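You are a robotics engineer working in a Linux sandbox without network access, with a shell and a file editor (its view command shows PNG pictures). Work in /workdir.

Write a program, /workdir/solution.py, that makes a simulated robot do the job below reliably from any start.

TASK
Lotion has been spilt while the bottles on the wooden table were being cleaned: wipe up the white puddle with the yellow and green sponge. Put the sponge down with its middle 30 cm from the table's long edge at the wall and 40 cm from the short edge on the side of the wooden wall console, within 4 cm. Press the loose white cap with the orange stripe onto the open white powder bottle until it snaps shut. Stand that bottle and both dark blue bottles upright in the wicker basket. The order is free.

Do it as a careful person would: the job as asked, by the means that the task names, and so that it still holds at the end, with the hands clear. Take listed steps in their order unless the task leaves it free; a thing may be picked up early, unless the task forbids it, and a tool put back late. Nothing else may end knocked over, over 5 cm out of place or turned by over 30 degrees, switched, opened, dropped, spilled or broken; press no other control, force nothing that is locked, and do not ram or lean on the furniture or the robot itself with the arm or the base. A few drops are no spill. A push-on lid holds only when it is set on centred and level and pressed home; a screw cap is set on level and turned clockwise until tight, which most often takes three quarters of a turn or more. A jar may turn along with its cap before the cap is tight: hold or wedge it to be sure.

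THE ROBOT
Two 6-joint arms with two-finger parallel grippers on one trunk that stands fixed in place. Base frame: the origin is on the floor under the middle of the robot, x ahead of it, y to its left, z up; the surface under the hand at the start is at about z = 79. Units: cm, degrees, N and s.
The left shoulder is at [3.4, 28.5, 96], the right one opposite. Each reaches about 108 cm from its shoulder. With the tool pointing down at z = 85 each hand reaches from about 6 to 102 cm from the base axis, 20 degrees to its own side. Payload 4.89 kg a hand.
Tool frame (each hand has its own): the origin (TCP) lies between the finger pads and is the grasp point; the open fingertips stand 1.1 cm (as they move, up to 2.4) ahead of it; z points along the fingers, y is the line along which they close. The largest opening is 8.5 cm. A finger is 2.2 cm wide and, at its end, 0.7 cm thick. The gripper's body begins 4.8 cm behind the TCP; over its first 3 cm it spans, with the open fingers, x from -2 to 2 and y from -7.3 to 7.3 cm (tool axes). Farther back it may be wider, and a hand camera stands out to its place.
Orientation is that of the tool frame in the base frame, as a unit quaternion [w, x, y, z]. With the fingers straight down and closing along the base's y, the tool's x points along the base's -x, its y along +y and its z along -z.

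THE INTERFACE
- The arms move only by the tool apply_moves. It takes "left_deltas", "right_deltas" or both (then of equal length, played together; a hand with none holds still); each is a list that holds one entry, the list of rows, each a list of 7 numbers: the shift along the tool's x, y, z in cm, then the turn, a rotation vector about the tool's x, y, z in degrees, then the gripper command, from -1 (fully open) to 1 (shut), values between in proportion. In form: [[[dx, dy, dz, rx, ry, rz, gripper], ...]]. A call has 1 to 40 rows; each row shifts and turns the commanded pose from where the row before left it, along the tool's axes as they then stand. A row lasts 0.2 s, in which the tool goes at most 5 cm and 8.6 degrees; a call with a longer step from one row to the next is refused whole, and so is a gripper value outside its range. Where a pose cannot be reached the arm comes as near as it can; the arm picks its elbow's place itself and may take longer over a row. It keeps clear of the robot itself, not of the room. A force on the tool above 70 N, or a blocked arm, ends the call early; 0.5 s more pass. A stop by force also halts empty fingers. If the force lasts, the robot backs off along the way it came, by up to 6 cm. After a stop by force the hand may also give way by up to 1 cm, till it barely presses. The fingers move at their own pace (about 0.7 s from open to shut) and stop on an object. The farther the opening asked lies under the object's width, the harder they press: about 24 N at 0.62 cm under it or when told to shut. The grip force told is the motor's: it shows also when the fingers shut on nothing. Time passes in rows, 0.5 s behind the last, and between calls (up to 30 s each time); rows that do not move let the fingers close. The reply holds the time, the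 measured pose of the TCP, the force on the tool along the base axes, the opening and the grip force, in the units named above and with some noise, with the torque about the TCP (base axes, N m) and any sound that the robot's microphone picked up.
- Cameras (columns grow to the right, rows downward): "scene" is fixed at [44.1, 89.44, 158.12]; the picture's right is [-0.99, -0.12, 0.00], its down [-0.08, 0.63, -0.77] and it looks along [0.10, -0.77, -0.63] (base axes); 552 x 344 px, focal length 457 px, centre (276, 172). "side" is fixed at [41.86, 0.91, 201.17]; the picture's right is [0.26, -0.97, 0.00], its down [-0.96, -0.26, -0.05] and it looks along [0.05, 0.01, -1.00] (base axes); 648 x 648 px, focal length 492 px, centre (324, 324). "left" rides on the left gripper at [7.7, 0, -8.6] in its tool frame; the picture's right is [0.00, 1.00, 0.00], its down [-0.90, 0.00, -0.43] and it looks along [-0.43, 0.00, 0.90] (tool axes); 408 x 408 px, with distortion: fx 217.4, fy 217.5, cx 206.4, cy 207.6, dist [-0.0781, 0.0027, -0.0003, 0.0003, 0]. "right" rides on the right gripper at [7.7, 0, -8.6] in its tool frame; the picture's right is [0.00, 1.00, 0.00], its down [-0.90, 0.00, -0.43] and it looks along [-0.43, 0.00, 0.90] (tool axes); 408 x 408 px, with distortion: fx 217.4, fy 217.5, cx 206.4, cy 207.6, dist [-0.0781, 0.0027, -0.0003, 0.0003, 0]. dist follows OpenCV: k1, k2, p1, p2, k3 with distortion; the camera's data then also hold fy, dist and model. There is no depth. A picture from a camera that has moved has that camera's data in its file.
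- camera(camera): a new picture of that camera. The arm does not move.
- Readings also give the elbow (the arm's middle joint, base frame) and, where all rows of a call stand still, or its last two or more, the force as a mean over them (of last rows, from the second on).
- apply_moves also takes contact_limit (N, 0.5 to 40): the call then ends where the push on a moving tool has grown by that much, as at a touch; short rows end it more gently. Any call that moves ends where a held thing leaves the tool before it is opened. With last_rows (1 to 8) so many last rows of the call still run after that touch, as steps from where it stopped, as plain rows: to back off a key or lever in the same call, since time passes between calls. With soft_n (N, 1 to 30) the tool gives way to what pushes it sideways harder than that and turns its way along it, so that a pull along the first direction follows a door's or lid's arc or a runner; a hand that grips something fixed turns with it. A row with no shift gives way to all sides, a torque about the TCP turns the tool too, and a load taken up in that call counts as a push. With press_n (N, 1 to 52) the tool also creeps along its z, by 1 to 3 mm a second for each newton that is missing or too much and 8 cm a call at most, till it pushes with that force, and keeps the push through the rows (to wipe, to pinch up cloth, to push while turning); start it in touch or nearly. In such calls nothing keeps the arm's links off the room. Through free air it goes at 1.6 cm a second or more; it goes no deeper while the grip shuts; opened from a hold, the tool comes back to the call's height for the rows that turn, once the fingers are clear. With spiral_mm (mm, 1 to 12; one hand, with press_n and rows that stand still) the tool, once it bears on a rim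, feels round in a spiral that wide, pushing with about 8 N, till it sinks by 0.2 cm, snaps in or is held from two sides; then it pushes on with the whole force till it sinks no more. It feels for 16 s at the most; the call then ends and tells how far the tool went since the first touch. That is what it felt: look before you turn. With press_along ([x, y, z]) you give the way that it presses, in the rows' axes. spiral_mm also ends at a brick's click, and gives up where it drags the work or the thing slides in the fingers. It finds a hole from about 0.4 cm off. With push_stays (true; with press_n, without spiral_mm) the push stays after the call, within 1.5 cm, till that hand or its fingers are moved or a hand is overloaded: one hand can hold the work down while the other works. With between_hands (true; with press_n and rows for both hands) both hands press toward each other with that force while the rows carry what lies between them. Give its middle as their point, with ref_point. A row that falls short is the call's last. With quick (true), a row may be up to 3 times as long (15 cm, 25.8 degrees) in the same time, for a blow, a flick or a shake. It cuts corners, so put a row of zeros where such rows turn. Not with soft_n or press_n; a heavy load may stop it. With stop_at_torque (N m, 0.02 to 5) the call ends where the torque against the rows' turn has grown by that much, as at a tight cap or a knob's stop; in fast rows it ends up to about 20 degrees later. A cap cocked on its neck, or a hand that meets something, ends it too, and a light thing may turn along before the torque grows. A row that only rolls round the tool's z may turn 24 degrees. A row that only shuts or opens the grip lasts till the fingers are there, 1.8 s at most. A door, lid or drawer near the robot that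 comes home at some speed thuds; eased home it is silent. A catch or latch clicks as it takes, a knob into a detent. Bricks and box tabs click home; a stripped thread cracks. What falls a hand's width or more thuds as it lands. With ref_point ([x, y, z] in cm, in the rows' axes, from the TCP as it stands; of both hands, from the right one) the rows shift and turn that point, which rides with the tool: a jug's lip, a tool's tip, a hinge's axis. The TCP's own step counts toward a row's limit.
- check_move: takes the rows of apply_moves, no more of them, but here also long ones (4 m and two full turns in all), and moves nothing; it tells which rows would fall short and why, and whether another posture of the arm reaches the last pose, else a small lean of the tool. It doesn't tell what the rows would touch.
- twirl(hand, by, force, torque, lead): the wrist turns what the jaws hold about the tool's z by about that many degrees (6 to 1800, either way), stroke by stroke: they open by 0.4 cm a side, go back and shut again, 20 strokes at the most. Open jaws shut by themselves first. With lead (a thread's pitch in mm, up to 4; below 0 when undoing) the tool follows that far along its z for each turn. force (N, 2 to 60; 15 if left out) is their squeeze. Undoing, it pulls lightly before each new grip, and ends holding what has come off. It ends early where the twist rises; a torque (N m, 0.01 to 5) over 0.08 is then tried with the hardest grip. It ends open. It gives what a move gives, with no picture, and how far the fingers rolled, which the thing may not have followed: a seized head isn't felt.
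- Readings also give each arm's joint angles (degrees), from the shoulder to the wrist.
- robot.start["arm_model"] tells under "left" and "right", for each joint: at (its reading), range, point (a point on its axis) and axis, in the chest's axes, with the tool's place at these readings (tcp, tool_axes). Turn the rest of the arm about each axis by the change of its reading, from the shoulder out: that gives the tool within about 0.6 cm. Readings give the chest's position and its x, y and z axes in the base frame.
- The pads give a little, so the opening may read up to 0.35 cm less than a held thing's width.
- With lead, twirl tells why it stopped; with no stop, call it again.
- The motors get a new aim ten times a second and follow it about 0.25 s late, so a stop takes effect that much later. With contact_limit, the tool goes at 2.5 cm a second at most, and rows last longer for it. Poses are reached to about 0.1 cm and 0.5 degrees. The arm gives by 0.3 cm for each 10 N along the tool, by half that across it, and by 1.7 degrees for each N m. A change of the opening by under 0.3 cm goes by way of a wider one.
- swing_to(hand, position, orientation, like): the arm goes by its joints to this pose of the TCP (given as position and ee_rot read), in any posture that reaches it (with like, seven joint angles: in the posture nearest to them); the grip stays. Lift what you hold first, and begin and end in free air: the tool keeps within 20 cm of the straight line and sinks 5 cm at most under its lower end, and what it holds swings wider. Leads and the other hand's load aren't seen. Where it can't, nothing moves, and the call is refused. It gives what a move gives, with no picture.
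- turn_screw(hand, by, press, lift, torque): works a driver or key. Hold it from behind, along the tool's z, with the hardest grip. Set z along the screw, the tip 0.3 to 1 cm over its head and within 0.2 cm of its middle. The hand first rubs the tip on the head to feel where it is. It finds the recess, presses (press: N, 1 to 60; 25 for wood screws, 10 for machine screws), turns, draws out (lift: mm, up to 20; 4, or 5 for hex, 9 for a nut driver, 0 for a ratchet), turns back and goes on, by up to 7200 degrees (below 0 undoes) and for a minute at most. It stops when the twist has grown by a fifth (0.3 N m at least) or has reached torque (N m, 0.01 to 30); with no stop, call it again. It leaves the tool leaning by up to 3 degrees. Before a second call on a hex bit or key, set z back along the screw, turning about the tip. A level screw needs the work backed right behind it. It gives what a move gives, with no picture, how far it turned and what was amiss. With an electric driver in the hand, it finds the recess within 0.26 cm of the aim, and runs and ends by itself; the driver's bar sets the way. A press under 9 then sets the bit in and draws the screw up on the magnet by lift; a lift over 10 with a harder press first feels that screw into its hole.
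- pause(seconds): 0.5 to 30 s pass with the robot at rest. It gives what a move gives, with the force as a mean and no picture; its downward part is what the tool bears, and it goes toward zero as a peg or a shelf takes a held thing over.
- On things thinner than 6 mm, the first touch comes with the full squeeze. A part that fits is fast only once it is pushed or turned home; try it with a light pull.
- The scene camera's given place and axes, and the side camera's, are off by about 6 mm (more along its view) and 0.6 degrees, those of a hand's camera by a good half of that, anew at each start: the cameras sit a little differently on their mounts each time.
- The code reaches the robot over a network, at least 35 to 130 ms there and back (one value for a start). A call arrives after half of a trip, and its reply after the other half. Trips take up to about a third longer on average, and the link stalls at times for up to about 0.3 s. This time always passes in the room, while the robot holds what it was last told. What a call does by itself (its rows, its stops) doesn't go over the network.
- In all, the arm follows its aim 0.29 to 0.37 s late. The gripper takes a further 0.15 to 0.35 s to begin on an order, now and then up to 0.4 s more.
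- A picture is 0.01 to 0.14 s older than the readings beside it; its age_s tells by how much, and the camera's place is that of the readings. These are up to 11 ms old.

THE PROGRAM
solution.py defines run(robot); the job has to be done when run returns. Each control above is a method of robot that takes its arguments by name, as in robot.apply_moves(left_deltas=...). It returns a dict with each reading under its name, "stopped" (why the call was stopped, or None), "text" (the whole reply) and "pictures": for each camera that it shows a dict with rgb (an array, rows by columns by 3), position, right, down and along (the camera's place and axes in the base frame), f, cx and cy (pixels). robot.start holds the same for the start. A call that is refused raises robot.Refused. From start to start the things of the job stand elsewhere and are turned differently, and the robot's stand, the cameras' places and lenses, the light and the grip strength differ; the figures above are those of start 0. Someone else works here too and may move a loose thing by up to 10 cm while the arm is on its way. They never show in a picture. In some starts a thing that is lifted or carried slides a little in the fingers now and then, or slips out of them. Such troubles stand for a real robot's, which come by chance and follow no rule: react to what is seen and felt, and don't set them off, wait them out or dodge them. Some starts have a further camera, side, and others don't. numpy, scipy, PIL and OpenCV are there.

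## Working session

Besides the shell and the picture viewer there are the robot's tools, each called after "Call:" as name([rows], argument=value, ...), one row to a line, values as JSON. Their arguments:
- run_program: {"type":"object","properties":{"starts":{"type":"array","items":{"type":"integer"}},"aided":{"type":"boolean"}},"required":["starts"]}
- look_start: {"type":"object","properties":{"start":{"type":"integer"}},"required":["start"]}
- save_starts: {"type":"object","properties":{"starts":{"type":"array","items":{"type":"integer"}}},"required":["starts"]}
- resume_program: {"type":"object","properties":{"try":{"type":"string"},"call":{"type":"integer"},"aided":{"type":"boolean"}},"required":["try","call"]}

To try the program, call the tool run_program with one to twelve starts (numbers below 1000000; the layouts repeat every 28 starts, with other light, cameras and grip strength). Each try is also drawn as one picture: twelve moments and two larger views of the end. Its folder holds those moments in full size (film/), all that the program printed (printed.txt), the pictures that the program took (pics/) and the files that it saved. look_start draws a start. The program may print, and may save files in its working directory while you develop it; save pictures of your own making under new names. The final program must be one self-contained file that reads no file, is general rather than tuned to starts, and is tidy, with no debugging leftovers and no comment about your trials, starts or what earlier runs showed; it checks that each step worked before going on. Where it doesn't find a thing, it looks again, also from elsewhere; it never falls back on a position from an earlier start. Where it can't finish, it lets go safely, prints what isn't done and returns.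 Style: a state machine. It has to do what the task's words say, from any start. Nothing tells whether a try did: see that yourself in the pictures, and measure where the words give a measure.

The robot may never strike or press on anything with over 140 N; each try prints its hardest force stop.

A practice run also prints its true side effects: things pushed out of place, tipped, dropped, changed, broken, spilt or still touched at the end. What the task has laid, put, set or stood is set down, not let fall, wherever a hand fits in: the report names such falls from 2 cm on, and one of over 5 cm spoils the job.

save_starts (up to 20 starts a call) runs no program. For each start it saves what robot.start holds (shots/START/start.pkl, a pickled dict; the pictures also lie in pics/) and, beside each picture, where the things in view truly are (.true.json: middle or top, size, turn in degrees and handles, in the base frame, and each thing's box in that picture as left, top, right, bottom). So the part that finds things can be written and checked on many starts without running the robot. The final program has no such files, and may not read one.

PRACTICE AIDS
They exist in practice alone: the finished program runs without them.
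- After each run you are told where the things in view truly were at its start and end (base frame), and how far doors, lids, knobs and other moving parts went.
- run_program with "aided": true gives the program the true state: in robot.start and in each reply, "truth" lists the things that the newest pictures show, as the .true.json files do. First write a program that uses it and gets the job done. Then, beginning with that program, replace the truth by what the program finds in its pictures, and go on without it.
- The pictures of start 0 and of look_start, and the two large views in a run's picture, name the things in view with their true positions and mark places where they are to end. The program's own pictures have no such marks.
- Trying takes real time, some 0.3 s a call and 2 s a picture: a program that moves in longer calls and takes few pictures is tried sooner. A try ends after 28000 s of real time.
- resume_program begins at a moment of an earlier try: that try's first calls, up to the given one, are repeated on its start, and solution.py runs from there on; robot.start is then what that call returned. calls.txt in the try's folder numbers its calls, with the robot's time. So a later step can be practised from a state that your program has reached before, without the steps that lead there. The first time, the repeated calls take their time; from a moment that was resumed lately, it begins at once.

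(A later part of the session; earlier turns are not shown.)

```bash
cd /workdir/dev; cat src/20_shapes.py src/30_arm.py src/45_world.py src/70_body.py
```

```text
# ------------------------------------------------------------------ the things

def ring(z, a, b, power, count=32):
    """A rounded oblong with half-axes a and b at height z."""
    t = (np.arange(count) + 0.5) * 2 * np.pi / count
    c, s = np.cos(t), np.sin(t)
    r = (np.abs(c) ** power + np.abs(s) ** power) ** (-1 / power)
    return np.stack([a * r * c, b * r * s, np.full(count, z)], 1)


class Shape:
    """A solid made of convex parts, each a stack of sections (z, a, b, power), its foot at z = 0."""

    def __init__(self, name, colour, *parts, slack=0.07):
        self.name, self.colour, self.slack = name, colour, slack
        self.parts = [np.vstack([ring(*section) for section in part]) for part in parts]
        self.corners = np.vstack(self.parts)
        self.profile = np.array([section for part in parts for section in part], float)
        self.height = self.profile[-1, 0]
        self.half = np.append(self.profile[:, 1:3].max(0), self.height / 2)
        levels = np.linspace(0, self.height, int(self.height / 1.5) + 2)
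        self.skin = np.vstack([ring(z, *self.section(z), count=16) for z in levels])

    def section(self, z):
        return [np.interp(z, self.profile[:, 0], self.profile[:, k]) for k in (1, 2, 3)]

    def distance(self, points):
        """Roughly the signed distance of points (in the shape's frame) from its surface."""
        x, y, z = np.moveaxis(np.abs(points - [0, 0, self.height / 2]), -1, 0)
        a, b, power = self.section(points[..., 2])
        corner = b * np.minimum(1, (2 / power) ** 0.8)
        u, v = x - a + corner, y - b + corner
        side = np.hypot(np.maximum(u, 0), np.maximum(v, 0)) + np.minimum(np.maximum(u, v), 0) - corner
        end = z - self.height / 2
        return np.hypot(np.maximum(side, 0), np.maximum(end, 0)) + np.minimum(np.maximum(side, end), 0)


SHOULDER = 13.0
CAP_SECTIONS = [(0, 3.5, 2.04, 2.8), (2.9, 3.5, 2.04, 2.8), (3.5, 3.35, 1.92, 2.8), (3.9, 2.9, 1.6, 2.8),
                (4.1, 2.0, 1.0, 2.8)]
POWDER_PARTS = ([(0, 3.3, 1.8, 2.8), (0.5, 3.6, 2.05, 2.8), (3, 3.65, 2.1, 2.8), (10, 3.3, 1.95, 2.8)],
                [(10, 3.3, 1.95, 2.8), (12.7, 3.5, 2.04, 2.8), (SHOULDER, 3.4, 1.95, 2.8)])

CAP = Shape("cap", "white", CAP_SECTIONS)
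POWDER = Shape("powder bottle", "white", *POWDER_PARTS, [(SHOULDER + 0.01, 1.3, 1.3, 2), (14.7, 1.3, 1.3, 2)])
CAPPED = Shape("capped powder bottle", "white", *POWDER_PARTS,
               [(SHOULDER + 0.01 + z, *rest) for z, *rest in CAP_SECTIONS])
BLUE = Shape("blue bottle", "blue",
             [(0, 3.4, 1.85, 2.7), (0.5, 3.75, 2.15, 2.7), (2, 3.85, 2.2, 2.7), (12, 3.85, 2.2, 2.7),
              (13.5, 3.55, 2.18, 2.5), (16, 2.4, 2.05, 2.1)],
             [(16, 2.4, 2.05, 2.1), (17.2, 2.0, 2.0, 2)],
             [(17.2, 2.0, 2.0, 2), (19.4, 2.0, 2.0, 2), (19.6, 1.8, 1.8, 2)])
GREEN = Shape("green bottle", "pale", [(0, 3.3, 1.7, 3), (0.6, 3.65, 1.95, 3), (18.2, 3.65, 1.95, 3),
                                       (18.8, 3.3, 1.7, 3)], slack=0.15)
SPONGE = Shape("sponge", "sponge", [(0, 4.7, 3.2, 9), (3.2, 4.7, 3.2, 9)], slack=0.15)
BASKET = Shape("basket", "wicker", [(0, 15.0, 9.0, 9), (10.3, 17.0, 11.0, 9), (11.0, 16.6, 10.6, 9)],
               slack=0.3)
BASKET_HULL = Shape("basket", "wicker", [(0, 15.0, 9.0, 99), (10.3, 17.0, 11.0, 99), (11.0, 17.0, 11.0, 99)])
BASKET_WALL = 1.4

# Spots on the cap's orange stripe and in its socket: the spot, white on both sides of it, and its normal.
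STRIPE = ring(2.65, 3.5, 2.04, 2.8, 24)
CAP_MARKS = np.vstack([np.stack([STRIPE, STRIPE - 0.9 * UP, STRIPE + 0.7 * UP, STRIPE * [0.1, 0.5, 0]], 1),
                       [[[0, y, 0], [-2.3, y, 0], [2.3, y, 0], -UP] for y in np.linspace(-0.6, 0.6, 8)]])

# How a thing can rest: the axis about which it has tipped from upright, and how far.
UPRIGHT, FLAT, EDGE, INVERTED = (0, 0), (0, 90), (1, 90), (0, 180)
LEANING = tuple(itertools.product((0, 1), (20, 45, 70)))
TIPPING = 14.0  # a bottle that leans less than this falls back on its foot


def resting(shape, x, y, yaw, rest=UPRIGHT, ground=TABLE_Z):
    """Pose of a shape that rests on the ground with its middle over (x, y)."""
    rotation = turn(2, yaw) @ turn(*rest)
    middle = rotation[:, 2] * shape.half[2]
    return frame(rotation, [x - middle[0], y - middle[1], ground - (shape.corners @ rotation[2]).min()])


class Thing:
    """A shape at a pose."""

    def __init__(self, shape, pose):
        self.shape, self.pose = shape, pose

    @property
    def middle(self):
        return self.pose[:3, 3] + self.pose[:3, 2] * self.shape.half[2]

    @property
    def yaw(self):
        return heading(self.pose[:3, 0])

    @property
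    def lean(self):
        return angle_between(self.pose[:3, 2], UP)

    @property
    def upright(self):
        return self.lean < 12

    def parts(self):
        return [apply(self.pose, part) for part in self.shape.parts]

    def local(self, points):
        return (points - self.pose[:3, 3]) @ self.pose[:3, :3]

    def distance(self, points):
        local = self.local(points)
        if self.shape is not BASKET:
            return self.shape.distance(local)
        at_wall = np.minimum(local, [np.inf, np.inf, BASKET.height - 1])
        a, b, _ = BASKET.section(at_wall[..., 2])
        inner = np.minimum(np.minimum(a - np.abs(local[..., 0]), b - np.abs(local[..., 1])),
                           (a + b - 2.2 - np.abs(local[..., 0]) - np.abs(local[..., 1])) / np.sqrt(2))
        above = np.maximum(local[..., 2] - BASKET.height, 0)
        return np.maximum(BASKET_HULL.distance(local), np.hypot(np.maximum(inner - BASKET_WALL, 0), above) - 1e-3)

    def holds(self, point):
        """Whether the point lies within this thing's outline as seen from above."""
        return bool((np.abs(self.local(point)[:2]) < self.shape.half[:2] - 1.5).all())


# ------------------------------------------------------------------ the arms

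UPPER_ARM, FOREARM, WRIST_OFFSET, WRIST_LINK, TOOL_LENGTH = 42.5, 39.2, 13.4, 10.0, 24.21
JOINT_LOW = np.array([-160, -85, 12, -58, 14, -168])
JOINT_HIGH = np.array([160, 105, 158, 265, 166, 168])
OPEN = 8.5
CAMERA_IN_TOOL = np.array([7.7, 0.0, -8.6])


def other_hand(hand):
    return HANDS[hand == "left"]


def arm_base(hand):
    return np.array([6.0, 42.0 * SIDE[hand], 96.0])


def solve_arm(hand, poses):
    """Elbow-up inverse kinematics for a stack of tool poses.

    Gives the joint angles, whether they are within reach and range, and the links as
    (start, end, radius). The right arm is the mirror image of the left one.
    """
    mirror = np.array([1, SIDE[hand], 1])
    x, z = poses[:, :3, 0] * mirror, poses[:, :3, 2] * mirror
    wrist = (poses[:, :3, 3] - arm_base(hand)) * mirror - TOOL_LENGTH * z
    radius = np.hypot(wrist[:, 0], wrist[:, 1])
    swing = np.arctan2(wrist[:, 1], wrist[:, 0]) + np.arcsin(np.minimum(WRIST_OFFSET / radius, 1))
    out = np.stack([np.cos(swing), np.sin(swing), 0 * swing], 1)
    across = np.cross(UP, out)
    link = np.cross(z, across)
    link /= np.linalg.norm(link, axis=1, keepdims=True) + 1e-9
    end = wrist - WRIST_LINK * link
    reach = (end * out).sum(1)
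    bend = np.arccos(np.clip((reach ** 2 + end[:, 2] ** 2 - UPPER_ARM ** 2 - FOREARM ** 2)
                             / (2 * UPPER_ARM * FOREARM), -1, 1))
    lift = np.arctan2(reach, end[:, 2]) - np.arctan2(FOREARM * np.sin(bend), UPPER_ARM + FOREARM * np.cos(bend))
    pitch = np.arctan2(-link[:, 2], (link * out).sum(1))
    joints = np.degrees(np.stack([-swing, lift, bend, lift + bend - pitch,
                                  np.arccos(np.clip(-(across * z).sum(1), -1, 1)),
                                  np.arctan2((np.cross(link, x) * z).sum(1), -(link * x).sum(1))], 1))
    good = ((joints > JOINT_LOW) & (joints < JOINT_HIGH)).all(1) & (radius > 19)
    elbow = UPPER_ARM * (out * np.sin(lift)[:, None] + UP * np.cos(lift)[:, None])
    links = [(-4 * across, -16 * across, 6.2), (-0.025 * elbow - 14 * across, elbow - 14 * across, 6.8),
             (elbow - 15 * across, elbow, 6.2), (elbow - 0.7 * across, end + 12.7 * across, 5.2),
             (end + 15 * across, end, 4.8), (end - 2.5 * link, wrist, 4.6), (wrist - 2.5 * z, wrist + 11 * z, 4.4)]
    return joints, good, [(a * mirror + arm_base(hand), b * mirror + arm_base(hand), r) for a, b, r in links]


def link_balls(links):
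    """Centres (pose, ball, 3) and radii of balls that fill the links."""
    counts = (3, 10, 3, 10, 4, 4, 4)
    centres = [a[:, None] + (b - a)[:, None] * np.linspace(0, 1, n)[:, None] for (a, b, _), n in zip(links, counts)]
    return np.concatenate(centres, 1), np.repeat([r for _, _, r in links], counts)


def finger_reach(gap):
    """How far the fingertips stand ahead of the TCP at this opening."""
    return np.interp(gap, [0, 2, 4, 6.4, OPEN], [2.4, 2.35, 2.15, 1.7, 1.1])


def gripper_blocks(gap):
    """The gripper as blocks in the tool frame, each given by two cross-sections (x0, x1, y0, y1, z)."""
    g, tip = gap / 2, finger_reach(gap)
    knuckle = 5.9 + 0.16 * gap
    finger = [((-1.1, 1.1, g, g + 0.8, tip), (-1.1, 1.1, g, g + 1.25, tip - 3.8)),
              ((-1.4, 1.4, g + 0.2, g + 2.3, tip - 3.8), (-1.9, 1.9, g - 0.2, g + 3.0, tip - 5.0)),
              ((-1.9, 1.9, g - 0.2, g + 3.0, tip - 5.0), (-1.9, 1.9, 1.0, knuckle, -8.3))]
    other = [tuple((x0, x1, -y1, -y0, z) for x0, x1, y0, y1, z in block) for block in finger]
    body = [((-1.8, 1.8, -1.8, 1.8, -5.8), (-2, 2, -4.2, 4.2, -7.5)),
            ((-2, 2, -4.2, 4.2, -7.5), (-3.6, 3.6, -3.8, 3.8, -9.6)),
            ((-3.6, 3.6, -3.8, 3.8, -9.6), (-3.6, 3.6, -3.6, 3.6, -14.2)),
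            ((-5.8, -3.2, -2.2, 2.2, -7.6), (-5.8, -3.2, -2.2, 2.2, -12.5)),
            ((5.9, 9.2, -1.7, 1.7, -7.7), (4.0, 10.2, -1.7, 1.7, -12.3)),
            ((-2, 2, -2.2, 2.2, -4.8), (-2, 2, -2.2, 2.2, -5.8))]
    return finger + other + body


def block_points(block, counts=(2, 2, 2)):
    """A grid of points on the faces of a block."""
    u, v, w = (g.ravel() for g in np.meshgrid(*(np.linspace(0, 1, n) for n in counts)))
    x0, x1, y0, y1, z = (np.outer(block[0], 1 - w) + np.outer(block[1], w))
    points = np.stack([x0 + (x1 - x0) * u, y0 + (y1 - y0) * v, z], 1)
    return points[(u % 1 == 0) | (v % 1 == 0) | (w % 1 == 0)]


@functools.lru_cache(maxsize=None)
def gripper_points(gap):
    counts = [(3, 2, 4), (3, 3, 2), (3, 3, 3)] * 2 + [(3, 4, 2), (4, 4, 2), (4, 4, 3), (2, 3, 3), (3, 3, 3), (5, 3, 1)]
    return np.vstack([block_points(block, n) for block, n in zip(gripper_blocks(gap), counts)])


# ------------------------------------------------------------------ the model of the table

class Table:
    """The table top: its middle, with x toward the wall and y away from the console."""

    def __init__(self, pose):
        self.pose, self.half = pose, np.array(TABLE_SIZE) / 2

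    def local(self, points):
        return (points - self.pose[:3, 3]) @ self.pose[:3, :3]

    def outline(self, margin=0.0):
        """Points round the edge of the top."""
        t = np.linspace(-1, 1, 12)
        edge = np.vstack([np.stack([t, 0 * t + side], 1)[:, ::order] for side in (-1, 1) for order in (-1, 1)])
        return apply(self.pose, np.append(edge * (self.half + margin), 0 * edge[:, :1], 1))

    def inset(self, points):
        """How far the points lie inside the edge."""
        return (self.half - np.abs(self.local(points)[..., :2])).min(-1)

    def distance(self, points):
        """Distance of points from the table and from the wall behind it."""
        local = self.local(points)
        return np.minimum(np.maximum(local[..., 2], -self.inset(points)), self.half[0] + 0.8 - local[..., 0])

    @property
    def sponge_goal(self):
        return apply(self.pose, np.array([[self.half[0] - SPONGE_FROM_WALL, SPONGE_FROM_END - self.half[1], 0]]))[0]


def level_grid(low, high, step, heights=(TABLE_Z,)):
    """Points (height, x, y, 3) of a level grid."""
    z, x, y = np.meshgrid(heights, np.arange(low[0], high[0], step), np.arange(low[1], high[1], step), indexing="ij")
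    return np.stack([x, y, z], -1).astype(np.float32)


class World:
    """What the robot knows: the table, the things it has a shape for, and the room taken by all else."""

    def __init__(self):
        self.fixed_cameras = []
        self.table = None
        self.things = {}
        self.lost = set()
        self.spill = np.zeros((0, 3))
        self.clutter = None
        self.clutter_origin = None

    def others(self, *names):
        return [thing for name, thing in self.things.items() if name not in names]

    @contextlib.contextmanager
    def supposing(self, name, pose):
        """Have a thing at another pose for a while, to think ahead."""
        standing = self.things[name]
        self.things[name] = Thing(standing.shape, pose)
        yield
        self.things[name] = standing

    def in_basket(self, thing):
        return thing.shape is not BASKET and "basket" in self.things and self.things["basket"].holds(thing.middle)

    def ground(self, point):
        basket = self.things.get("basket")
        return TABLE_Z + (BASKET_FLOOR if basket is not None and basket.holds(point) else 0.0)

    def clutter_distance(self, points):
        cells = np.rint(points - self.clutter_origin).astype(np.intp)
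        inside = np.clip(cells, 0, np.array(self.clutter.shape) - 1)
        return self.clutter[inside[..., 0], inside[..., 1], inside[..., 2]] + np.abs(cells - inside).max(-1)

    def distance(self, points, skip=(), enough=8.0):
        """Distance of points from everything but the table and the named things, cut off at enough."""
        out = np.minimum(self.clutter_distance(points), enough)
        for thing in self.others(*skip):
            near = ((points - thing.middle) ** 2).sum(-1) < (np.linalg.norm(thing.shape.half) + enough) ** 2
            if near.any():
                out[near] = np.minimum(out[near], thing.distance(points[near]))
        return out


# ------------------------------------------------------------------ moving

class Body:
    """Plays moves on the robot and keeps its latest readings."""

    def __init__(self, robot, world):
        self.robot, self.world = robot, world
        self.tools, self.gaps, self.sounds = {}, {}, []
        self.hand, self.load = None, None
        self.note(robot.start)
        self.aims, self.openings = dict(self.tools), dict(self.gaps)
        self.planner = Planner(world, self.tools)

    def note(self, reply):
        self.reply = reply
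        for hand in HANDS:
            rotation = Rotation.from_quat(np.roll(reply[hand + "_ee_rot"], -1)).as_matrix()
            self.tools[hand] = frame(rotation, reply[hand + "_position"])
            self.gaps[hand] = reply[hand + "_finger_gap"]
        self.sounds += re.findall("snap|pop|thud", str(reply.get("heard", "")))
        if self.load:
            self.hold(self.hand, self.load)

    def hold(self, hand, load):
        self.hand, self.load = hand, load
        self.world.things[load.name] = Thing(load.shape, self.tools[hand] @ load.hold)

    def load_of(self, hand):
        return self.load if hand == self.hand else None

    def force(self, hand):
        return np.array(self.reply.get(hand + "_mean force", self.reply[hand + "_force"]), float)

    def laden(self, hand):
        """Whether a bottle's weight hangs on the hand."""
        self.play(hand, [], still=3)
        return self.force(hand)[2] < -1.0

    def gripping(self):
        return self.gaps[self.hand] > 1.0 and self.reply[self.hand + "_grip_force"] > 1.5

    def play(self, hand, poses, still=0, **options):
        """Run through the poses, one a row; tells why the move stopped, or None."""
        aims = [self.aims[hand], *poses]
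        aims += aims[-1:] * still
        steps = [inverse(a) @ b for a, b in zip(aims, aims[1:])]
        grip = float(np.clip(1 - 2 * self.openings[hand] / OPEN, -1, 1))
        rows = np.array([[*step[:3, 3], *Rotation.from_matrix(step[:3, :3]).as_rotvec(True), grip] for step in steps])
        for part in np.array_split(np.arange(len(rows)), (len(rows) + 39) // 40):
            self.note(self.robot.apply_moves(**{hand + "_deltas": [rows[part].tolist()]}, **options))
            stopped = self.reply["stopped"]
            self.aims[hand] = self.tools[hand] if stopped or "press_n" in options else aims[part[-1] + 1]
            if self.load and not self.gripping():
                lost, self.load = self.load, None
                del self.world.things[lost.name]
                raise Dropped(lost.name)
            if stopped:
                return stopped
        return None

    def lines(self, hand, corners, pace=1.0, still=0, **options):
        """Go straight from corner to corner at that many cm a row."""
        poses = []
        for start, goal in zip([self.aims[hand], *corners], corners):
            shift = goal[:3, 3] - start[:3, 3]
            spin = Rotation.from_matrix(start[:3, :3].T @ goal[:3, :3]).as_rotvec(True)
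            count = int(max(np.linalg.norm(shift) / pace, np.linalg.norm(spin) / min(3 * pace, ROW_TURN))) + 1
            poses += [frame(start[:3, :3] @ rotation_of(spin * k / count), start[:3, 3] + shift * k / count)
                      for k in range(1, count + 1)]
        return self.play(hand, poses, still, **options)

    def line(self, hand, goal, pace=1.0, still=0, **options):
        return self.lines(hand, [goal], pace, still, **options)

    def settle(self, hand, goal, within):
        """Make up for the arm's give till the tool is that close to the goal."""
        for _ in range(4):
            distance, angle = gulf(self.tools[hand], goal)
            if distance < within and angle < 8 * within:
                return
            if distance > 4 or angle > 12:
                raise Trouble("the arm fell short")
            if self.line(hand, self.aims[hand] @ inverse(self.tools[hand]) @ goal, still=1, contact_limit=6):
                raise Trouble("the %s hand met something" % hand)

    def travel(self, hand, goal, within=0.7):
        """Go to the goal through free air, with whatever the hand holds."""
        if (gulf(self.tools[hand], goal) < [0.5, 1.0]).all():
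            return
        gap = max(self.gaps[hand], self.openings[hand])
        poses = self.planner.route(hand, goal, gap, self.load_of(hand), self.aims[hand])
        if poses is None:
            raise Trouble("no free way for the %s arm" % hand)
        if self.play(hand, poses, still=1):
            raise Trouble("the %s arm was stopped on its way" % hand)
        self.settle(hand, goal, within)

    def park(self, hand):
        self.travel(hand, self.planner.park(hand))

    def set_gap(self, hand, opening):
        """Open or shut the fingers with the arm at rest."""
        if abs(opening - self.openings[hand]) > 0.2:
            self.openings[hand] = opening
            self.play(hand, [], still=1)

    def let_go(self):
        """Open the fingers round the load, wider if its weight still hangs on them, and draw them off it."""
        hand, self.load = self.hand, None
        for opening in (open_gap(self.gaps[hand]), OPEN):
            self.set_gap(hand, opening)
            if not self.laden(hand):
                break
        self.line(hand, backed(self.aims[hand], APPROACH), 1.0)

    def lower(self):
        """Leave the load on whatever is straight below it."""
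        lowest = np.vstack(self.world.things[self.load.name].parts())[:, 2].min()
        self.line(self.hand, raised(self.aims[self.hand], TABLE_Z - 2 - lowest), 0.5, contact_limit=3.5)
        self.let_go()

    def back_off(self, hand):
        """Open the empty fingers and raise them off whatever is near."""
        self.set_gap(hand, OPEN)
        heights = np.arange(1.0, 11)
        way_up = np.array([raised(self.aims[hand], height) for height in heights])
        room = self.planner.slack(hand, np.vstack([self.aims[hand][None], way_up]))
        free = np.logical_and.accumulate(room[1:] > min(room[0], 0) - 0.5)
        if free.any():
            self.line(hand, way_up[free][-1])
```

```bash
cd /workdir/dev; cat src/80_job.py
```

```text
# ------------------------------------------------------------------ the job

Task = namedtuple("Task", "name state spots delay")
BOTTLES = ("powder bottle", "blue bottle", "other blue bottle")
TRIES, RELAYS, STEPS = 6, 3, 250
HALFWAY = np.array([62.0, 0.0, TABLE_Z])
FEW_DROPS = 0.8


def patches(points):
    """The points in groups that one rub can cover, the largest first; a puddle stays in one piece."""
    groups = fcluster(linkage(points, "single"), 1.0, "distance") if len(points) > 1 else np.ones(len(points), int)
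    pieces = sorted((points[groups == k] for k in np.unique(groups)), key=len, reverse=True)
    merged = []
    for piece in pieces:
        near = [k for k, other in enumerate(merged) if np.linalg.norm(other.mean(0) - piece.mean(0)) < 2.5]
        if near:
            merged[near[0]] = np.vstack([merged[near[0]], piece])
        else:
            merged.append(piece)
    return merged


class Job:
    """The state machine: each state does one step, checks it and returns the next state."""

    def __init__(self, robot):
        self.world = World()
        self.body = Body(robot, self.world)
        self.eyes = Eyes(robot, self.world, self.body)
        self.planner = self.body.planner
        self.task, self.grasp = None, None
        self.tries, self.fell = Counter(), set()
        self.surveys, self.surveys_in_vain = 0, 0
        self.wiped, self.puddle = False, None

    def run(self):
        state = self.survey
        for _ in range(STEPS):
            try:
                state = state()
            except (Trouble, self.body.robot.Refused) as trouble:
                print("Trouble:", trouble)
                if isinstance(trouble, Dropped):
                    self.fell.add(trouble.name)
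                elif self.grasp:
                    self.planner.failures.append(self.grasp)
                self.grasp = None
                state = self.recover
            if state is None:
                break
        self.finish()

    # ---- what is left to do

    @property
    def capped(self):
        return self.eyes.shapes["powder bottle"] is CAPPED

    def stowed(self, name):
        thing = self.world.things.get(name)
        return thing is not None and thing.upright and self.world.in_basket(thing) and name not in self.fell

    def sponge_laid(self):
        sponge = self.world.things.get("sponge")
        return (sponge is not None and sponge.upright and "sponge" not in self.fell
                and np.linalg.norm((sponge.middle - self.world.table.sponge_goal)[:2]) < 2.6)

    def undone(self):
        """What the task still asks for, in words."""
        if self.world.table is None:
            return ["everything, since the table was not found"]
        checks = [(self.stowed(name), "standing the %s in the basket" % name) for name in BOTTLES]
        checks += [(self.capped, "capping the powder bottle"), (self.wiped, "wiping up the puddle"),
                   (self.sponge_laid(), "putting the sponge in its place")]
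        return [words for done, words in checks if not done]

    def tasks(self):
        """The steps that can be taken now; one with a delay comes first only if it is much easier.

        A thing that has fallen is stood up first; one that no grasp gets to its goal is set down halfway.
        """
        world, things, tasks = self.world, self.world.things, []
        bottle = things.get("powder bottle")
        for name in (name for name in (*BOTTLES, "cap", "sponge") if name in things):
            thing = things[name]
            if not thing.upright:
                rest = FLAT if thing.lean > 135 else UPRIGHT
                tasks.append(Task(name, self.put, functools.partial(table_spots, world, name, thing.middle, rest), -25))
                continue
            if name in BOTTLES and "basket" in things and not self.stowed(name):
                distance = min(np.linalg.norm((thing.middle - arm_base(hand))[:2]) for hand in HANDS)
                tasks += [Task(name, self.put, functools.partial(basket_spots, world, name, slot),
                               0 if thing is bottle else 20 - distance / 12) for slot in free_slots(world, name)]
            elif name == "cap" and bottle and bottle.upright:
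                tasks.append(Task(name, self.cap, lambda: seats(things["powder bottle"]),
                                  -15 if self.stowed("powder bottle") else 5))
            elif name == "sponge" and len(world.spill):
                tasks.append(Task(name, self.wipe, lambda: sponge_spots(world.spill.mean(0)), 40))
            elif name == "sponge" and not self.sponge_laid():
                tasks.append(Task(name, self.put, lambda: sponge_spots(world.table.sponge_goal, 2.0), 40))
            elif not (thing is bottle and "cap" in things):
                continue
            tasks.append(Task(name, self.relay, functools.partial(table_spots, world, name, HALFWAY),
                              100 + 10 * self.tries[name, self.relay]))
        return [task for task in tasks if self.tries[task.name, task.state]
                < (RELAYS if task.state == self.relay else TRIES + 2 * self.tries[task.name, self.relay])]

    def sequel(self, name, spot):
        """What leaving a bottle at this spot adds to the steps after it: its cap, and the other bottles."""
        things, cost = self.world.things, 0.0
        with self.world.supposing(name, spot):
            if name == "powder bottle" and "cap" in things and things["cap"].upright:
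                cost += min(self.planner.transfer("cap", seats(things[name])).cost, 200)
            if cost < 200 and self.world.in_basket(things[name]):
                waiting = [other for other in BOTTLES if other != name and other in things and not self.stowed(other)]
                cost += min(self.planner.packing([other for other in waiting if things[other].upright]), 50)
        return cost

    # ---- the states

    def survey(self):
        """Look over the table; again from other places, if something is not found."""
        self.surveys += 1
        self.surveys_in_vain += 1
        if self.surveys_in_vain > 4:
            return None
        self.eyes.survey(self.surveys - 1)
        lacking = set(self.eyes.shapes) - set(self.world.things) - {"green bottle"}
        if self.surveys_in_vain < 3 and (lacking or not (self.wiped or len(self.world.spill))):
            return self.survey
        return self.choose

    def choose(self):
        """Pick the next step; with none left, the job ends once a survey has borne that out."""
        best = (np.inf, None, None)
        for task in sorted(self.tasks(), key=lambda task: task.delay):
            if task.delay < best[0]:
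                cost, grasp, spot = self.planner.transfer(task.name, task.spots())
                if task.name in BOTTLES and task.delay >= 0 and cost + task.delay < best[0]:
                    cost += self.sequel(task.name, spot)
                best = min(best, (cost + task.delay, task, grasp), key=lambda plan: plan[0])
        _, self.task, self.grasp = best
        if self.task is None:
            return None if self.surveys_in_vain and not self.undone() else self.survey
        self.tries[self.task.name, self.task.state] += 1
        self.surveys_in_vain = 0
        return self.take

    def take(self):
        """Go to the thing, look at it from close by, and grip it."""
        body, eyes, things = self.body, self.eyes, self.world.things
        _, name, hand, planned, width = self.grasp
        hold = inverse(planned) @ things[name].pose
        body.park(other_hand(hand))
        body.set_gap(hand, open_gap(width))
        body.travel(hand, backed(planned, APPROACH))
        if eyes.sharpen(name, eyes.look(hand)).share < 0.35:
            raise Trouble("the %s does not look as it should from close by" % name)
        thing, pose = things[name], things[name].pose @ inverse(hold)
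        way_in = np.array([backed(pose, share * APPROACH) for share in (0, 0.4, 0.8)])
        room = self.planner.slack(hand, way_in, open_gap(width), target=name).min()
        if max(gulf(planned, pose) / [1.5, 12]) > 1 or room < -0.4:
            return self.choose
        body.line(hand, way_in[2])
        if body.line(hand, pose, 0.5, still=1, contact_limit=6):
            body.line(hand, way_in[2])
            raise Trouble("the fingers met something on their way to the %s" % name)
        body.settle(hand, pose, 0.15)
        if missing(thing, eyes.snap(hand), self.world, self.world.others(name)):
            body.line(hand, way_in[2])
            raise Trouble("the %s is not between the fingers" % name)
        body.set_gap(hand, shut_gap(thing.shape, width))
        hold = inverse(body.tools[hand]) @ thing.pose
        hold[1, 3] -= apply(hold, thing.local(pose[None, :3, 3]) * UP)[0, 1]
        body.hold(hand, Load(name, thing.shape, hold))
        if not body.gripping() or (thing.shape is not SPONGE and not -0.7 < body.gaps[hand] - width < 1.6):
            body.let_go()
            raise Trouble("the %s was not gripped" % name)
        return self.task.state

    def lift(self, height=LIFT):
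        body = self.body
        body.line(body.hand, raised(body.aims[body.hand], height), 0.75)

    def put(self):
        """Carry the load to one of the task's spots and set it down there."""
        self.lift()
        if not self.world.things[self.task.name].upright:
            self.eyes.check_load(self.eyes.look(self.body.hand))
        self.set_down(self.task.spots)
        return self.choose

    def relay(self):
        """Set the load down in the middle of the table, where both hands reach it."""
        return self.put()

    def set_down(self, spots):
        body, eyes, world = self.body, self.eyes, self.world
        hand, name, shape = body.hand, body.load.name, body.load.shape
        for _ in range(4):
            pose = self.planner.placing(hand, body.load, body.gaps[hand], spots())[1]
            if pose is None:
                raise Trouble("there is no place for the %s" % name)
            spot = pose @ body.load.hold
            hover = self.planner.hover(shape, spot)
            body.travel(hand, raised(pose, hover))
            before = [thing.middle for thing in world.others(name)]
            eyes.check_load(eyes.look(hand))
            pose = spot @ inverse(body.load.hold)
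            way_down = np.array([raised(pose, share * hover) for share in (0, 0.3, 0.65, 1)])
            if (np.abs(np.subtract(before, [thing.middle for thing in world.others(name)])).max(initial=0) < 1
                    and self.planner.slack(hand, way_down, body.gaps[hand], body.load).min() > -0.3):
                break
        else:
            raise Trouble("the place for the %s does not hold still" % name)
        body.line(hand, way_down[-1])
        touched = body.line(hand, raised(pose, -2.0), 0.5, contact_limit=3.5)
        if not touched or body.tools[hand][2, 3] - pose[2, 3] > 2.0:
            body.line(hand, way_down[-1])
            raise Trouble("the %s did not come to rest where it should" % name)
        body.let_go()
        self.fell.discard(name)
        world.things[name] = Thing(shape, spot)
        eyes.sharpen(name, eyes.look(hand))

    def cap(self):
        """Put the cap on and press it home. It is on when it has snapped, or when a light pull lifts the bottle."""
        body, eyes, world = self.body, self.eyes, self.world
        hand, name = body.hand, "powder bottle"
        for attempt in range(4):
            self.lift(LIFT / 2)
            if body.laden(hand):
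                body.line(hand, raised(body.aims[hand], -LIFT), 0.3, contact_limit=3.5)
                break
            if attempt == 3:
                raise Trouble("the cap does not snap on")
            self.lift(LIFT / 2)
            body.sounds.clear()
            self.seat_cap()
            body.play(hand, [], still=12, press_n=18 + 6 * attempt, press_along=(-body.tools[hand][2, :3]).tolist())
            if body.sounds[-1:] == ["snap"]:
                break
        body.let_go()
        del world.things["cap"], eyes.shapes["cap"]
        eyes.shapes[name] = CAPPED
        world.things[name] = Thing(CAPPED, world.things[name].pose)
        return self.choose

    def seat_cap(self):
        """Line the cap up with the bottle's neck and feel it on."""
        body, eyes, world = self.body, self.eyes, self.world
        hand, name = body.hand, "powder bottle"
        for _ in range(3):
            pose = self.planner.placing(hand, body.load, body.gaps[hand], self.task.spots())[1]
            if pose is None:
                raise Trouble("the cap cannot be brought onto the bottle")
            body.travel(hand, self.planner.lookout(hand, body.load, body.gaps[hand], pose))
            before = world.things[name]
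            views = eyes.look(hand)
            eyes.check_load(views)
            eyes.sharpen(name, views)
            if max(gulf(before.pose, world.things[name].pose) / [1.0, 12]) < 1:
                break
        seat = min(self.task.spots()[0], key=lambda spot: gulf(spot, world.things["cap"].pose)[1])
        body.travel(hand, raised(seat @ inverse(body.load.hold), 3.0))
        for offset in [np.zeros(3)] + [0.3 * flat(angle) for angle in range(0, 360, 60)]:
            pose = shifted(seat @ inverse(body.load.hold), offset)
            body.line(hand, raised(pose, 2.4))
            body.settle(hand, raised(pose, 2.4), 0.08)
            if not body.line(hand, raised(body.aims[hand], -4.0), 0.25, contact_limit=5):
                body.line(hand, raised(pose, 3.0))
                raise Trouble("the cap did not meet the bottle")
            if body.tools[hand][2, 3] - pose[2, 3] < 1.1 or "snap" in body.sounds:
                return
        body.line(hand, raised(pose, 3.0))
        raise Trouble("the cap does not go over the neck")

    def wipe(self):
        """Wipe over the spill, look, go over what is left, and put the sponge in its place."""
        world = self.world
        self.lift()
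        for round_number in range(6):
            if not len(world.spill):
                break
            self.puddle = world.spill.mean(0) if self.puddle is None else self.puddle
            for patch in patches(world.spill)[:5]:
                self.rub(patch)
            traces = self.inspect()
            self.wiped = len(traces) * SPILL_STEP ** 2 < FEW_DROPS
            world.spill = traces[:0] if self.wiped and round_number >= 2 else traces
        self.set_down(lambda: sponge_spots(world.table.sponge_goal, 2.0))
        return self.choose

    def rub(self, patch):
        body, hand = self.body, self.body.hand
        corners = self.planner.stroke(hand, body.load, body.gaps[hand], patch)
        if corners is None:
            raise Trouble("the sponge cannot be brought over the spill")
        body.travel(hand, raised(corners[0], 3))
        if not body.line(hand, raised(corners[0], -1.5), 0.4, contact_limit=3):
            raise Trouble("the sponge did not reach the table")
        depth = body.tools[hand][2, 3] - corners[0][2, 3] - 0.5
        if body.lines(hand, raised(corners, depth), 0.7):
            raise Trouble("the wipe was stopped")
        self.lift()

    def inspect(self):
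        """What is left round the place of the puddle, looking past the sponge from several places."""
        body, hand, radius = self.body, self.body.hand, 15
        azimuth = tool_angles(body.tools[hand])[0]
        traces = seen = False
        for change in (0, 45, -45, 90, -90, 135, -135, 180):
            poses = np.array([tool_pose(self.puddle + 29 * UP + ahead * flat(azimuth + change), azimuth + change)
                              for ahead in (-1, 9, 19)])
            for pose in poses[self.planner.slack(hand, poses, body.gaps[hand], body.load) > 1]:
                body.travel(hand, pose)
                pale, clear, grid = find_traces(self.eyes.snap(hand)[0], self.world, self.puddle, radius)
                traces, seen = traces | pale, seen | clear
            if np.any(seen) and seen[np.linalg.norm(grid - self.puddle, axis=-1) < radius - 3].mean() > 0.85:
                return grid[traces]
        raise Trouble("the wiped place could not be seen")

    def recover(self):
        """Set the load down, if there is one, get the hands clear and look at everything again."""
        body = self.body
        if body.load:
            name = body.load.name
            self.tries[name] += 1
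            if self.tries[name] > 2 * TRIES:
                return None
            if self.tries[name] % 3:
                self.set_down(functools.partial(table_spots, self.world, name, self.world.things[name].middle))
            else:
                body.lower()
        elif body.hand:
            body.back_off(body.hand)
        return self.survey

    def finish(self):
        """Let go of anything still held, get the hands clear and say how the job stands."""
        steps = [self.body.lower] * bool(self.body.load) + [functools.partial(self.body.park, hand) for hand in HANDS]
        for step in steps:
            try:
                step()
            except (Trouble, self.body.robot.Refused) as trouble:
                print("Trouble:", trouble)
        undone = self.undone()
        print("Not done: %s." % "; ".join(undone) if undone else "The job is done.")


def run(robot):
    Job(robot).run()
```

```bash
cd /workdir/dev; cat src/50_fit.py
```

```text
# ------------------------------------------------------------------ finding things in pictures

Edges = namedtuple("Edges", "points normals offsets found sigma")
Rating = namedtuple("Rating", "thing share count")
NOT_FOUND = Rating(None, 0.0, 0)
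BLUR = 1.5
FIT_ROUNDS = ((2.2, 4), (1.8, 3), (1.2, 2), (0.8, 1.5), (0.6, 1), (0.6, 1))
ON_GROUND = np.array([3.0, 3.0, 0, 0, 0, 25.0])
PROPPED = np.array([3.0, 3.0, 2.0, 15.0, 15.0, 25.0])
IN_HAND = np.array([1.0, 0.2, 1.0, 1.0, 7.0, 8.0])
HAND_MOUNT_ERROR = np.array([0.33, 0.33, 0.45, 0.35, 0.35, 0.35])
FIXED_MOUNT_ERROR = np.array([0.6, 0.6, 1.2, 0.6, 0.6, 0.6])


def outline(view, thing):
    """Points on the thing's outline in this view: their places, pixels and outward normals."""
    parts, samples = thing.parts(), []
    for part in parts:
        pixels, depth = view.project(part)
        if depth.min() < 2:
            continue
        hull = cv2.convexHull(pixels.astype(np.float32), returnPoints=False)[:, 0]
        hull = np.append(hull, hull[0])
        sides = np.diff(pixels[hull], axis=0)
        lengths = np.linalg.norm(sides, axis=1) + 1e-9
        ends = np.cumsum(lengths)
        along = np.arange(1.0, ends[-1], np.clip(ends[-1] / 70, 3.0, 10.0))
        side = np.searchsorted(ends, along)
        share = (1 - (ends[side] - along) / lengths[side])[:, None]
        near, far = (1 - share) / depth[hull[side], None], share / depth[hull[side + 1], None]
        samples.append(np.hstack([(near * part[hull[side]] + far * part[hull[side + 1]]) / (near + far),
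                                  pixels[hull[side]] + share * sides[side],
                                  sides[side, ::-1] * [1, -1] / lengths[side, None]]))
    samples = np.vstack(samples + [np.zeros((0, 7))])
    keep = view.at(view.colours, samples[:, 3:5]) != UNSEEN
    if len(parts) > 1 and keep.any():
        keep &= ~view.at(view.silhouette(parts), samples[:, 3:5] + 2.0 * samples[:, 5:])
    return samples[keep, :3], samples[keep, 3:5], samples[keep, 5:]


def hidden(view, points, others, colour=None):
    """Which points lie behind one of these things, or in front of one that has this colour too."""
    rays = view.pose[:3, 3] - points
    rays /= np.linalg.norm(rays, axis=1, keepdims=True)
    out = np.zeros(len(points), bool)
    for thing in others:
        first = -36 if colour and COLOURS[colour][0] in COLOURS[thing.shape.colour] else 1.5
        to_middle = thing.middle - points
        ahead = np.maximum((to_middle * rays).sum(1), first)
        close = np.linalg.norm(to_middle - ahead[:, None] * rays, axis=1) < np.linalg.norm(thing.shape.half) + 1
        if close.any():
            steps = points[close, None] + rays[close, None] * np.arange(first, 36, 1.2)[:, None]
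            out[close] |= thing.distance(steps).min(1) < 0.6
    return out


def edges(view, thing, world, others, reach, held=False):
    """How far out (in pixels) the edge of the thing's colour lies from each point of its outline."""
    points, pixels, normals = outline(view, thing)
    match = view.match(thing.shape.colour, world.table, held)
    keep = (view.at(match, pixels + 2.5 * normals) != 0) & (view.at(match, pixels - 2.5 * normals) != 0)
    keep[keep] = ~hidden(view, points[keep], others, thing.shape.colour)
    if not keep.any():
        return None
    points, pixels, normals = points[keep], pixels[keep], normals[keep]
    scale = view.focal / view.project(points)[1]
    span = int(np.clip(reach * np.median(scale), 3, 26))
    t = np.arange(-span - 2.5, span + 3)
    profile = view.at(match, pixels[:, None] + normals[:, None] * t[:, None])
    window = np.lib.stride_tricks.sliding_window_view(profile, 6, axis=1)
    step = window @ np.array([1, 1, 1, -1, -1, -1]) * (window != 0).all(2)
    best = np.argmax(step - np.abs(np.arange(-span, span + 1)) * (1.5 / span), 1)
    found, offsets = step[np.arange(len(best)), best] >= 4, (best - span).astype(float)

    t = np.arange(-3, 3.1, 0.5)
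    across = (pixels[:, None] + normals[:, None] * (offsets[:, None] + t)[..., None]).astype(np.float32)
    slope = np.linalg.norm(np.diff(cv2.remap(view.rgb, across, None, cv2.INTER_LINEAR).astype(float), axis=1), axis=2)
    weight = np.maximum(slope - 0.4 * slope.max(1, keepdims=True), 1e-6)
    offsets += weight @ (t[1:] - 0.25) / weight.sum(1)
    return Edges(points, normals, offsets, found, np.hypot(0.6, thing.shape.slack * scale))


def slopes(view, thing, seen):
    """How the outline moves with a twist of the thing about its middle and with one of the camera."""
    rotation = view.pose[:3, :3]
    local = (seen.points - view.pose[:3, 3]) @ rotation
    push = np.append(seen.normals, -(seen.normals * local[:, :2]).sum(1, keepdims=True) / local[:, 2:], 1)
    push *= view.focal / local[:, 2:]
    turned = push @ rotation.T
    return (np.hstack([turned, np.radians(np.cross(seen.points - thing.middle, turned))]),
            -np.hstack([push, np.radians(np.cross(local, push))]))


def weights(seen, looseness):
    """Robust weights; neighbours on an outline err alike, so a view counts as a few points only."""
    sigma = seen.sigma * looseness
    return seen.found / (sigma ** 2 * (1 + (seen.offsets / (2 * sigma)) ** 2) ** 2) * min(1.0, 20 / len(sigma))


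def twisted(thing, twist):
    rotation = rotation_of(twist[3:])
    middle = thing.middle
    return Thing(thing.shape, frame(rotation, middle + twist[:3] - rotation @ middle) @ thing.pose)


def fit(thing, views, world, others, spread=ON_GROUND, axes=np.eye(3), held=False):
    """Move the thing, within the spread given along and about the axes, till it fits the pictures.

    Each picture may also show the thing a little fatter or thinner, as blur does.
    """
    basis = np.kron(np.eye(2), axes) * spread
    total = np.zeros(6)
    for reach, looseness in FIT_ROUNDS:
        matrix, vector, useful = np.eye(6 + len(views)), np.append(-total, np.zeros(len(views))), []
        for k, view in enumerate(views):
            seen = edges(view, thing, world, others, reach, held)
            if seen is not None:
                rows = np.zeros((len(seen.found), len(vector)))
                rows[:, :6], rows[:, 6 + k] = slopes(view, thing, seen)[0] @ basis, BLUR
                weighted = rows.T * weights(seen, looseness * (1 if view.by_hand else 1.5))
                matrix, vector = matrix + weighted @ rows, vector + weighted @ seen.offsets
                useful.append(view)
        step = np.linalg.solve(matrix, vector)[:6]
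        thing, total, views = twisted(thing, basis @ step), total + step, useful
    return thing


def rate(thing, views, world, others, held=False):
    """The thing with the share of its visible outline that the pictures bear out, and how much is visible."""
    good = count = 0
    for view in views:
        seen = edges(view, thing, world, others, 0.8, held)
        if seen is not None:
            offsets = seen.offsets - np.clip(np.median(seen.offsets * seen.found), -BLUR / 2, BLUR / 2)
            good += (seen.found & (np.abs(offsets) < seen.sigma * (2.5 if view.by_hand else 3.5))).sum()
            count += len(seen.found)
    return Rating(thing, good / (count + 5), count)


def marked(cap, views, others):
    """How clearly the cap shows its stripe or its socket on top, where this pose has them; an upright one has neither."""
    marks = CAP_MARKS[CAP_MARKS[:, 3] @ cap.pose[2, :3] > 0.3]
    if not len(marks):
        return 0.0
    points, contrasts = apply(cap.pose, marks[:, :3]), []
    for view in views:
        pixels = view.project(points)[0].astype(np.float32)
        shown = (view.lookup(view.colours, points) != UNSEEN).all(1) & ~hidden(view, points[:, 0], others)
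        if angle_between(UP, (view.pose[:3, 3] - cap.middle) / np.linalg.norm(view.pose[:3, 3] - cap.middle)) < 45:
            blue = cv2.remap(view.rgb, pixels, None, cv2.INTER_LINEAR)[shown, :, 2] + 4.0
            contrasts += np.clip(np.log(blue[:, 1:].mean(1) / blue[:, 0]) - 0.06, -0.2, 0.2).tolist()
    return sum(contrasts) / (len(contrasts) + 5)


def missing(thing, views, world, others, held=False):
    """Whether the pictures show mostly other colours where the thing should be."""
    core = thing.middle + 0.6 * (apply(thing.pose, thing.shape.skin[::3]) - thing.middle)
    votes = np.concatenate([view.lookup(view.match(thing.shape.colour, world.table, held), core)
                            * ~hidden(view, core, others) for view in views])
    return (votes < 0).sum() > (votes > 0).sum() + 0.15 * len(core)


def calibrate(sightings, mounts, world):
    """Fit the cameras' mounts and the things together; sightings are (name, views) of things at rest."""
    cameras = list(mounts)
    size = 6 * len(cameras) + 4 * len(sightings)
    for reach, looseness in FIT_ROUNDS:
        matrix, vector = np.eye(size) * 1e-2, np.zeros(size)
        for k, camera in enumerate(cameras):
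            block, error = slice(6 * k, 6 * k + 6), HAND_MOUNT_ERROR if camera in HANDS else FIXED_MOUNT_ERROR
            matrix[block, block], vector[block] = np.diag(error ** -2), -mounts[camera] / error ** 2
        for k, (name, views) in enumerate(sightings):
            thing, first = world.things[name], 6 * len(cameras) + 4 * k
            for view in views:
                seen = edges(view, thing, world, world.others(name), reach * (1 if view.by_hand else 1.8))
                if seen is not None:
                    by_thing, by_camera = slopes(view, thing, seen)
                    rows = np.zeros((len(by_thing), size))
                    rows[:, 6 * cameras.index(view.name) + np.arange(6)] = by_camera
                    rows[:, first:first + 3], rows[:, first + 3] = by_thing[:, [0, 1, 5]], 1
                    weighted = rows.T * weights(seen, looseness)
                    matrix, vector = matrix + weighted @ rows, vector + weighted @ seen.offsets
        step = np.linalg.solve(matrix, vector)
        for k, camera in enumerate(cameras):
            mounts[camera] += step[6 * k:6 * k + 6]
        for (name, views), (x, y, yaw, _) in zip(sightings, step[6 * len(cameras):].reshape(-1, 4)):
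            world.things[name] = twisted(world.things[name], np.array([x, y, 0, 0, 0, yaw]))
            for view in views:
                view.remount()


def likely_places(shape, views, world, others, rests, near):
    """Guesses (place, yaw, rest) at which the shape's colour fills its room, the most likely first."""
    corners = world.table.outline()
    low, high = corners.min(0) - 3, corners.max(0) + 3
    if near is not None:
        low, high = np.maximum(low, near - 16), np.minimum(high, near + 16)
    top = max(apply(resting(shape, 0, 0, 0, rest), shape.corners)[:, 2].max() for rest in rests)
    grid = level_grid(low, high, 1.0, np.arange(TABLE_Z + 1, top + 2.5, 2.0))
    votes, voters = np.zeros(grid.shape[:3], np.float32), np.ones(grid.shape[:3], np.float32)
    for view in views:
        match = view.match(shape.colour, world.table)
        taken = view.silhouette([part for thing in others if thing.shape is not BASKET for part in thing.parts()], 2)
        vote = np.select([view.colours == WOOD, taken, match > 0, view.colours == WICKER], [-1, 0, 1, 0], 0.4 * match)
        vote = view.lookup(vote, grid)
        votes += vote
        voters += vote != 0
    evidence, guesses = votes / voters, []
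    size = int(np.linalg.norm(shape.half)) + 3
    kernel_grid = level_grid((-size, -size), (size + 1, size + 1), 1.0, grid[:, 0, 0, 2])
    for rest in rests:
        for yaw in range(0, 360 if rest[1] % 180 else 180, 15):
            distance = shape.distance(Thing(shape, resting(shape, 0, 0, yaw, rest)).local(kernel_grid))
            inside, shell = distance < 0, (distance > 1) & (distance < 2.6)
            score = sum(cv2.filter2D(layer, -1, (core / inside.sum()).astype(np.float32))
                        - cv2.filter2D(np.maximum(layer, 0), -1, (rim / shell.sum()).astype(np.float32))
                        for layer, core, rim in zip(evidence, inside, shell) if rim.any())
            for i, j in np.argwhere((score == ndimage.maximum_filter(score, 7)) & (score > 0.08)):
                guesses.append((score[i, j], grid[0, i, j], yaw, rest))
    return [guess[1:] for guess in sorted(guesses, key=lambda guess: -guess[0])]


def search(shape, views, world, others, rests=(UPRIGHT,), near=None):
    """The rating of the best-fitting pose of a shape; anywhere on the table, or near a point."""
    best, tried = NOT_FOUND, []
    for point, yaw, rest in likely_places(shape, views, world, others, rests, near):
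        if len(tried) >= 4 + 3 * len(rests) or best.share > 0.88:
            break
        period = 360 if rest[1] % 180 else 180
        if any(rest == r and np.linalg.norm(point - p) < 4 and abs(wrap(yaw - y, period)) < 50 for p, y, r in tried):
            continue
        tried.append((point, yaw, rest))
        pose = resting(shape, *point[:2], yaw, rest, TABLE_Z if shape is BASKET else world.ground(point))
        thing = fit(Thing(shape, pose), views, world, others, PROPPED if rest in LEANING else ON_GROUND)
        apart = all(BASKET in (shape, other.shape) or other.distance(thing.middle[None])[0] > 0.5 for other in others)
        if apart and (rest not in LEANING or thing.lean > TIPPING):
            best = max(best, rate(thing, views, world, others), key=lambda rating: rating.share)
    return best


def turn_over(cap, views, world, others):
    """The cap's outline is much the same whichever side is up, so its marks decide how it rests."""
    ways, ground = [], world.ground(cap.middle)
    for rest, change in ((UPRIGHT, 0), (INVERTED, 0), (FLAT, 0), (FLAT, 180)):
        way = fit(Thing(CAP, resting(CAP, *cap.middle[:2], cap.yaw + change, rest, ground)), views, world, others)
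        rating = rate(way, views, world, others)
        ways.append(rating._replace(share=rating.share + marked(way, views, others)))
    return max(ways, key=lambda rating: rating.share)


def find_traces(view, world, middle, radius):
    """On a grid round the middle: where the wood is paler than nearby, what is in view, and the grid itself."""
    grid = level_grid(middle - radius - 6, middle + radius + 6, SPILL_STEP)[0]
    covered = view.carried | view.silhouette([part for thing in world.others() for part in thing.parts()], 5)
    clear = view.lookup(grown((view.colours != UNSEEN) & ~covered, -3), grid) & (world.table.inset(grid) > 1.5)
    for rise in np.linspace(0, 0.25, 8):
        clear &= world.clutter_distance(grid + rise * (view.pose[:3, 3] - grid) + 0.6 * UP) > 1
    clear = grown(clear, -2)
    picture = cv2.remap(cv2.GaussianBlur(view.rgb, (0, 0), 0.7), view.project(grid)[0].astype(np.float32), None,
                        cv2.INTER_LINEAR)
    wood = clear & (view.lookup(view.colours, grid) == WOOD)
    usual = np.where(wood[..., None], picture, np.median(picture[wood], 0) if wood.any() else 0).astype(np.uint8)
    gain = np.log((picture + 4.0) / (cv2.medianBlur(usual, 61) + 4.0))
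    clear &= (np.linalg.norm(grid - middle, axis=-1) < radius) & wood.any()
    pale = (gain[..., 2] > 0.3) & (gain[..., 2] - gain[..., 0] > 0.22) & (gain[..., 1] > -0.05) & clear
    return grown(grown(pale, -1), 1), clear, grid.astype(float)


def find_table(views):
    """The table, from the wood that the hand cameras see at its height; None if too little is seen."""
    step = 0.5
    grid = level_grid((0, -110), (140, 130), step)[0]
    labels = np.array([view.lookup(view.colours, grid) for view in views if view.by_hand])
    wood = (labels == WOOD).sum(0)
    regions, count = ndimage.label(grown(grown(2 * wood > np.maximum((labels != UNSEEN).sum(0), 1), -3), 3))
    if not count:
        return None
    top = grid[regions == 1 + np.argmax(np.bincount(regions.ravel())[1:])]
    rotation = turn(2, wrap(cv2.minAreaRect(np.ascontiguousarray(top[:, :2]))[2], 90))
    local = top @ rotation
    far, right = np.percentile(local[:, 0], 99.8) + step / 2, np.percentile(local[:, 1], 0.2) - step / 2
    if abs(far - local[:, 0].min() - TABLE_SIZE[0]) > 4 or local[:, 1].max() - right < 0.75 * TABLE_SIZE[1]:
        return None
    return Table(frame(rotation, rotation @ [far - TABLE_SIZE[0] / 2, right + TABLE_SIZE[1] / 2, TABLE_Z]))


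def map_clutter(views, world):
    """Note the room taken by things without a shape: where the cameras do not see through to the wood."""
    corners = world.table.outline()
    grid = level_grid(corners.min(0) - 6, corners.max(0) + 6, 1.0, TABLE_Z + np.arange(TALLEST + 6))
    through, seen = np.zeros((2,) + grid.shape[:3], np.uint8)
    for view in views:
        in_sight = (view.colours != UNSEEN) & ~view.silhouette([p for thing in world.others() for p in thing.parts()], 2)
        seen += view.lookup(in_sight, grid)
        through[0] += view.lookup(in_sight & (view.colours == WOOD), grid[0])
        through[1:] += view.lookup(in_sight & grown(np.isin(view.colours, (WOOD, LEAF)), -1), grid[1:])
    blocked = (through == 0) | (grid[..., 2] < TABLE_Z + 5) & (2 * through < seen)
    foot = blocked[0] & (seen[0] >= 2) & (world.table.inset(grid[0]) > 1.5)
    for thing in world.things.values():
        foot &= thing.shape.distance(thing.local(grid[0] * [1, 1, 0] + thing.middle * UP)) > 2.5
    for drop in world.spill[::4]:
        foot &= np.linalg.norm(grid[0] - drop, axis=-1) > 2
    solid = np.logical_and.accumulate(blocked) & grown(grown(foot, -1), 1)
    solid[TALLEST:] = False
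    world.clutter = (ndimage.distance_transform_edt(~solid) - 0.7).transpose(1, 2, 0).astype(np.float32)
    world.clutter_origin = grid[0, 0, 0].astype(float)


def find_puddle(views, world):
    """Points of the largest patch that lies flat and white on the open wood."""
    corners = world.table.outline()
    grid = level_grid(corners.min(0), corners.max(0), 2 * SPILL_STEP)[0]
    labels = np.array([view.lookup(view.colours, grid) for view in views])
    white = (labels == WHITE).sum(0)
    covered = (white >= 2) & (3 * white > (labels != UNSEEN).sum(0)) & (3 * (labels == WOOD).sum(0) < white)
    covered &= world.table.inset(grid) > 2
    regions, count = ndimage.label(covered)
    bare = 2 * (labels == WOOD).sum(0) > (labels != UNSEEN).sum(0)
    best = np.zeros((0, 3))
    for region in (regions == k for k in range(1, count + 1)):
        points = grid[region].astype(float)
        if len(points) <= len(best) or bare[grown(region, 6) & ~grown(region, 3)].mean() < 0.6:
            continue
        raised = np.concatenate([view.lookup(view.colours, points + 3.5 * UP) for view in views])
        apart = all(thing.distance(points + UP).min() > 0.5 for thing in world.things.values())
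        if apart and (raised == WOOD).sum() > 0.15 * (raised != UNSEEN).sum():
            best = points
    return (best[:, None] + SPILL_STEP * np.array([[-1, -1, 0], [-1, 1, 0], [1, -1, 0], [1, 1, 0]]) / 2).reshape(-1, 3)
```

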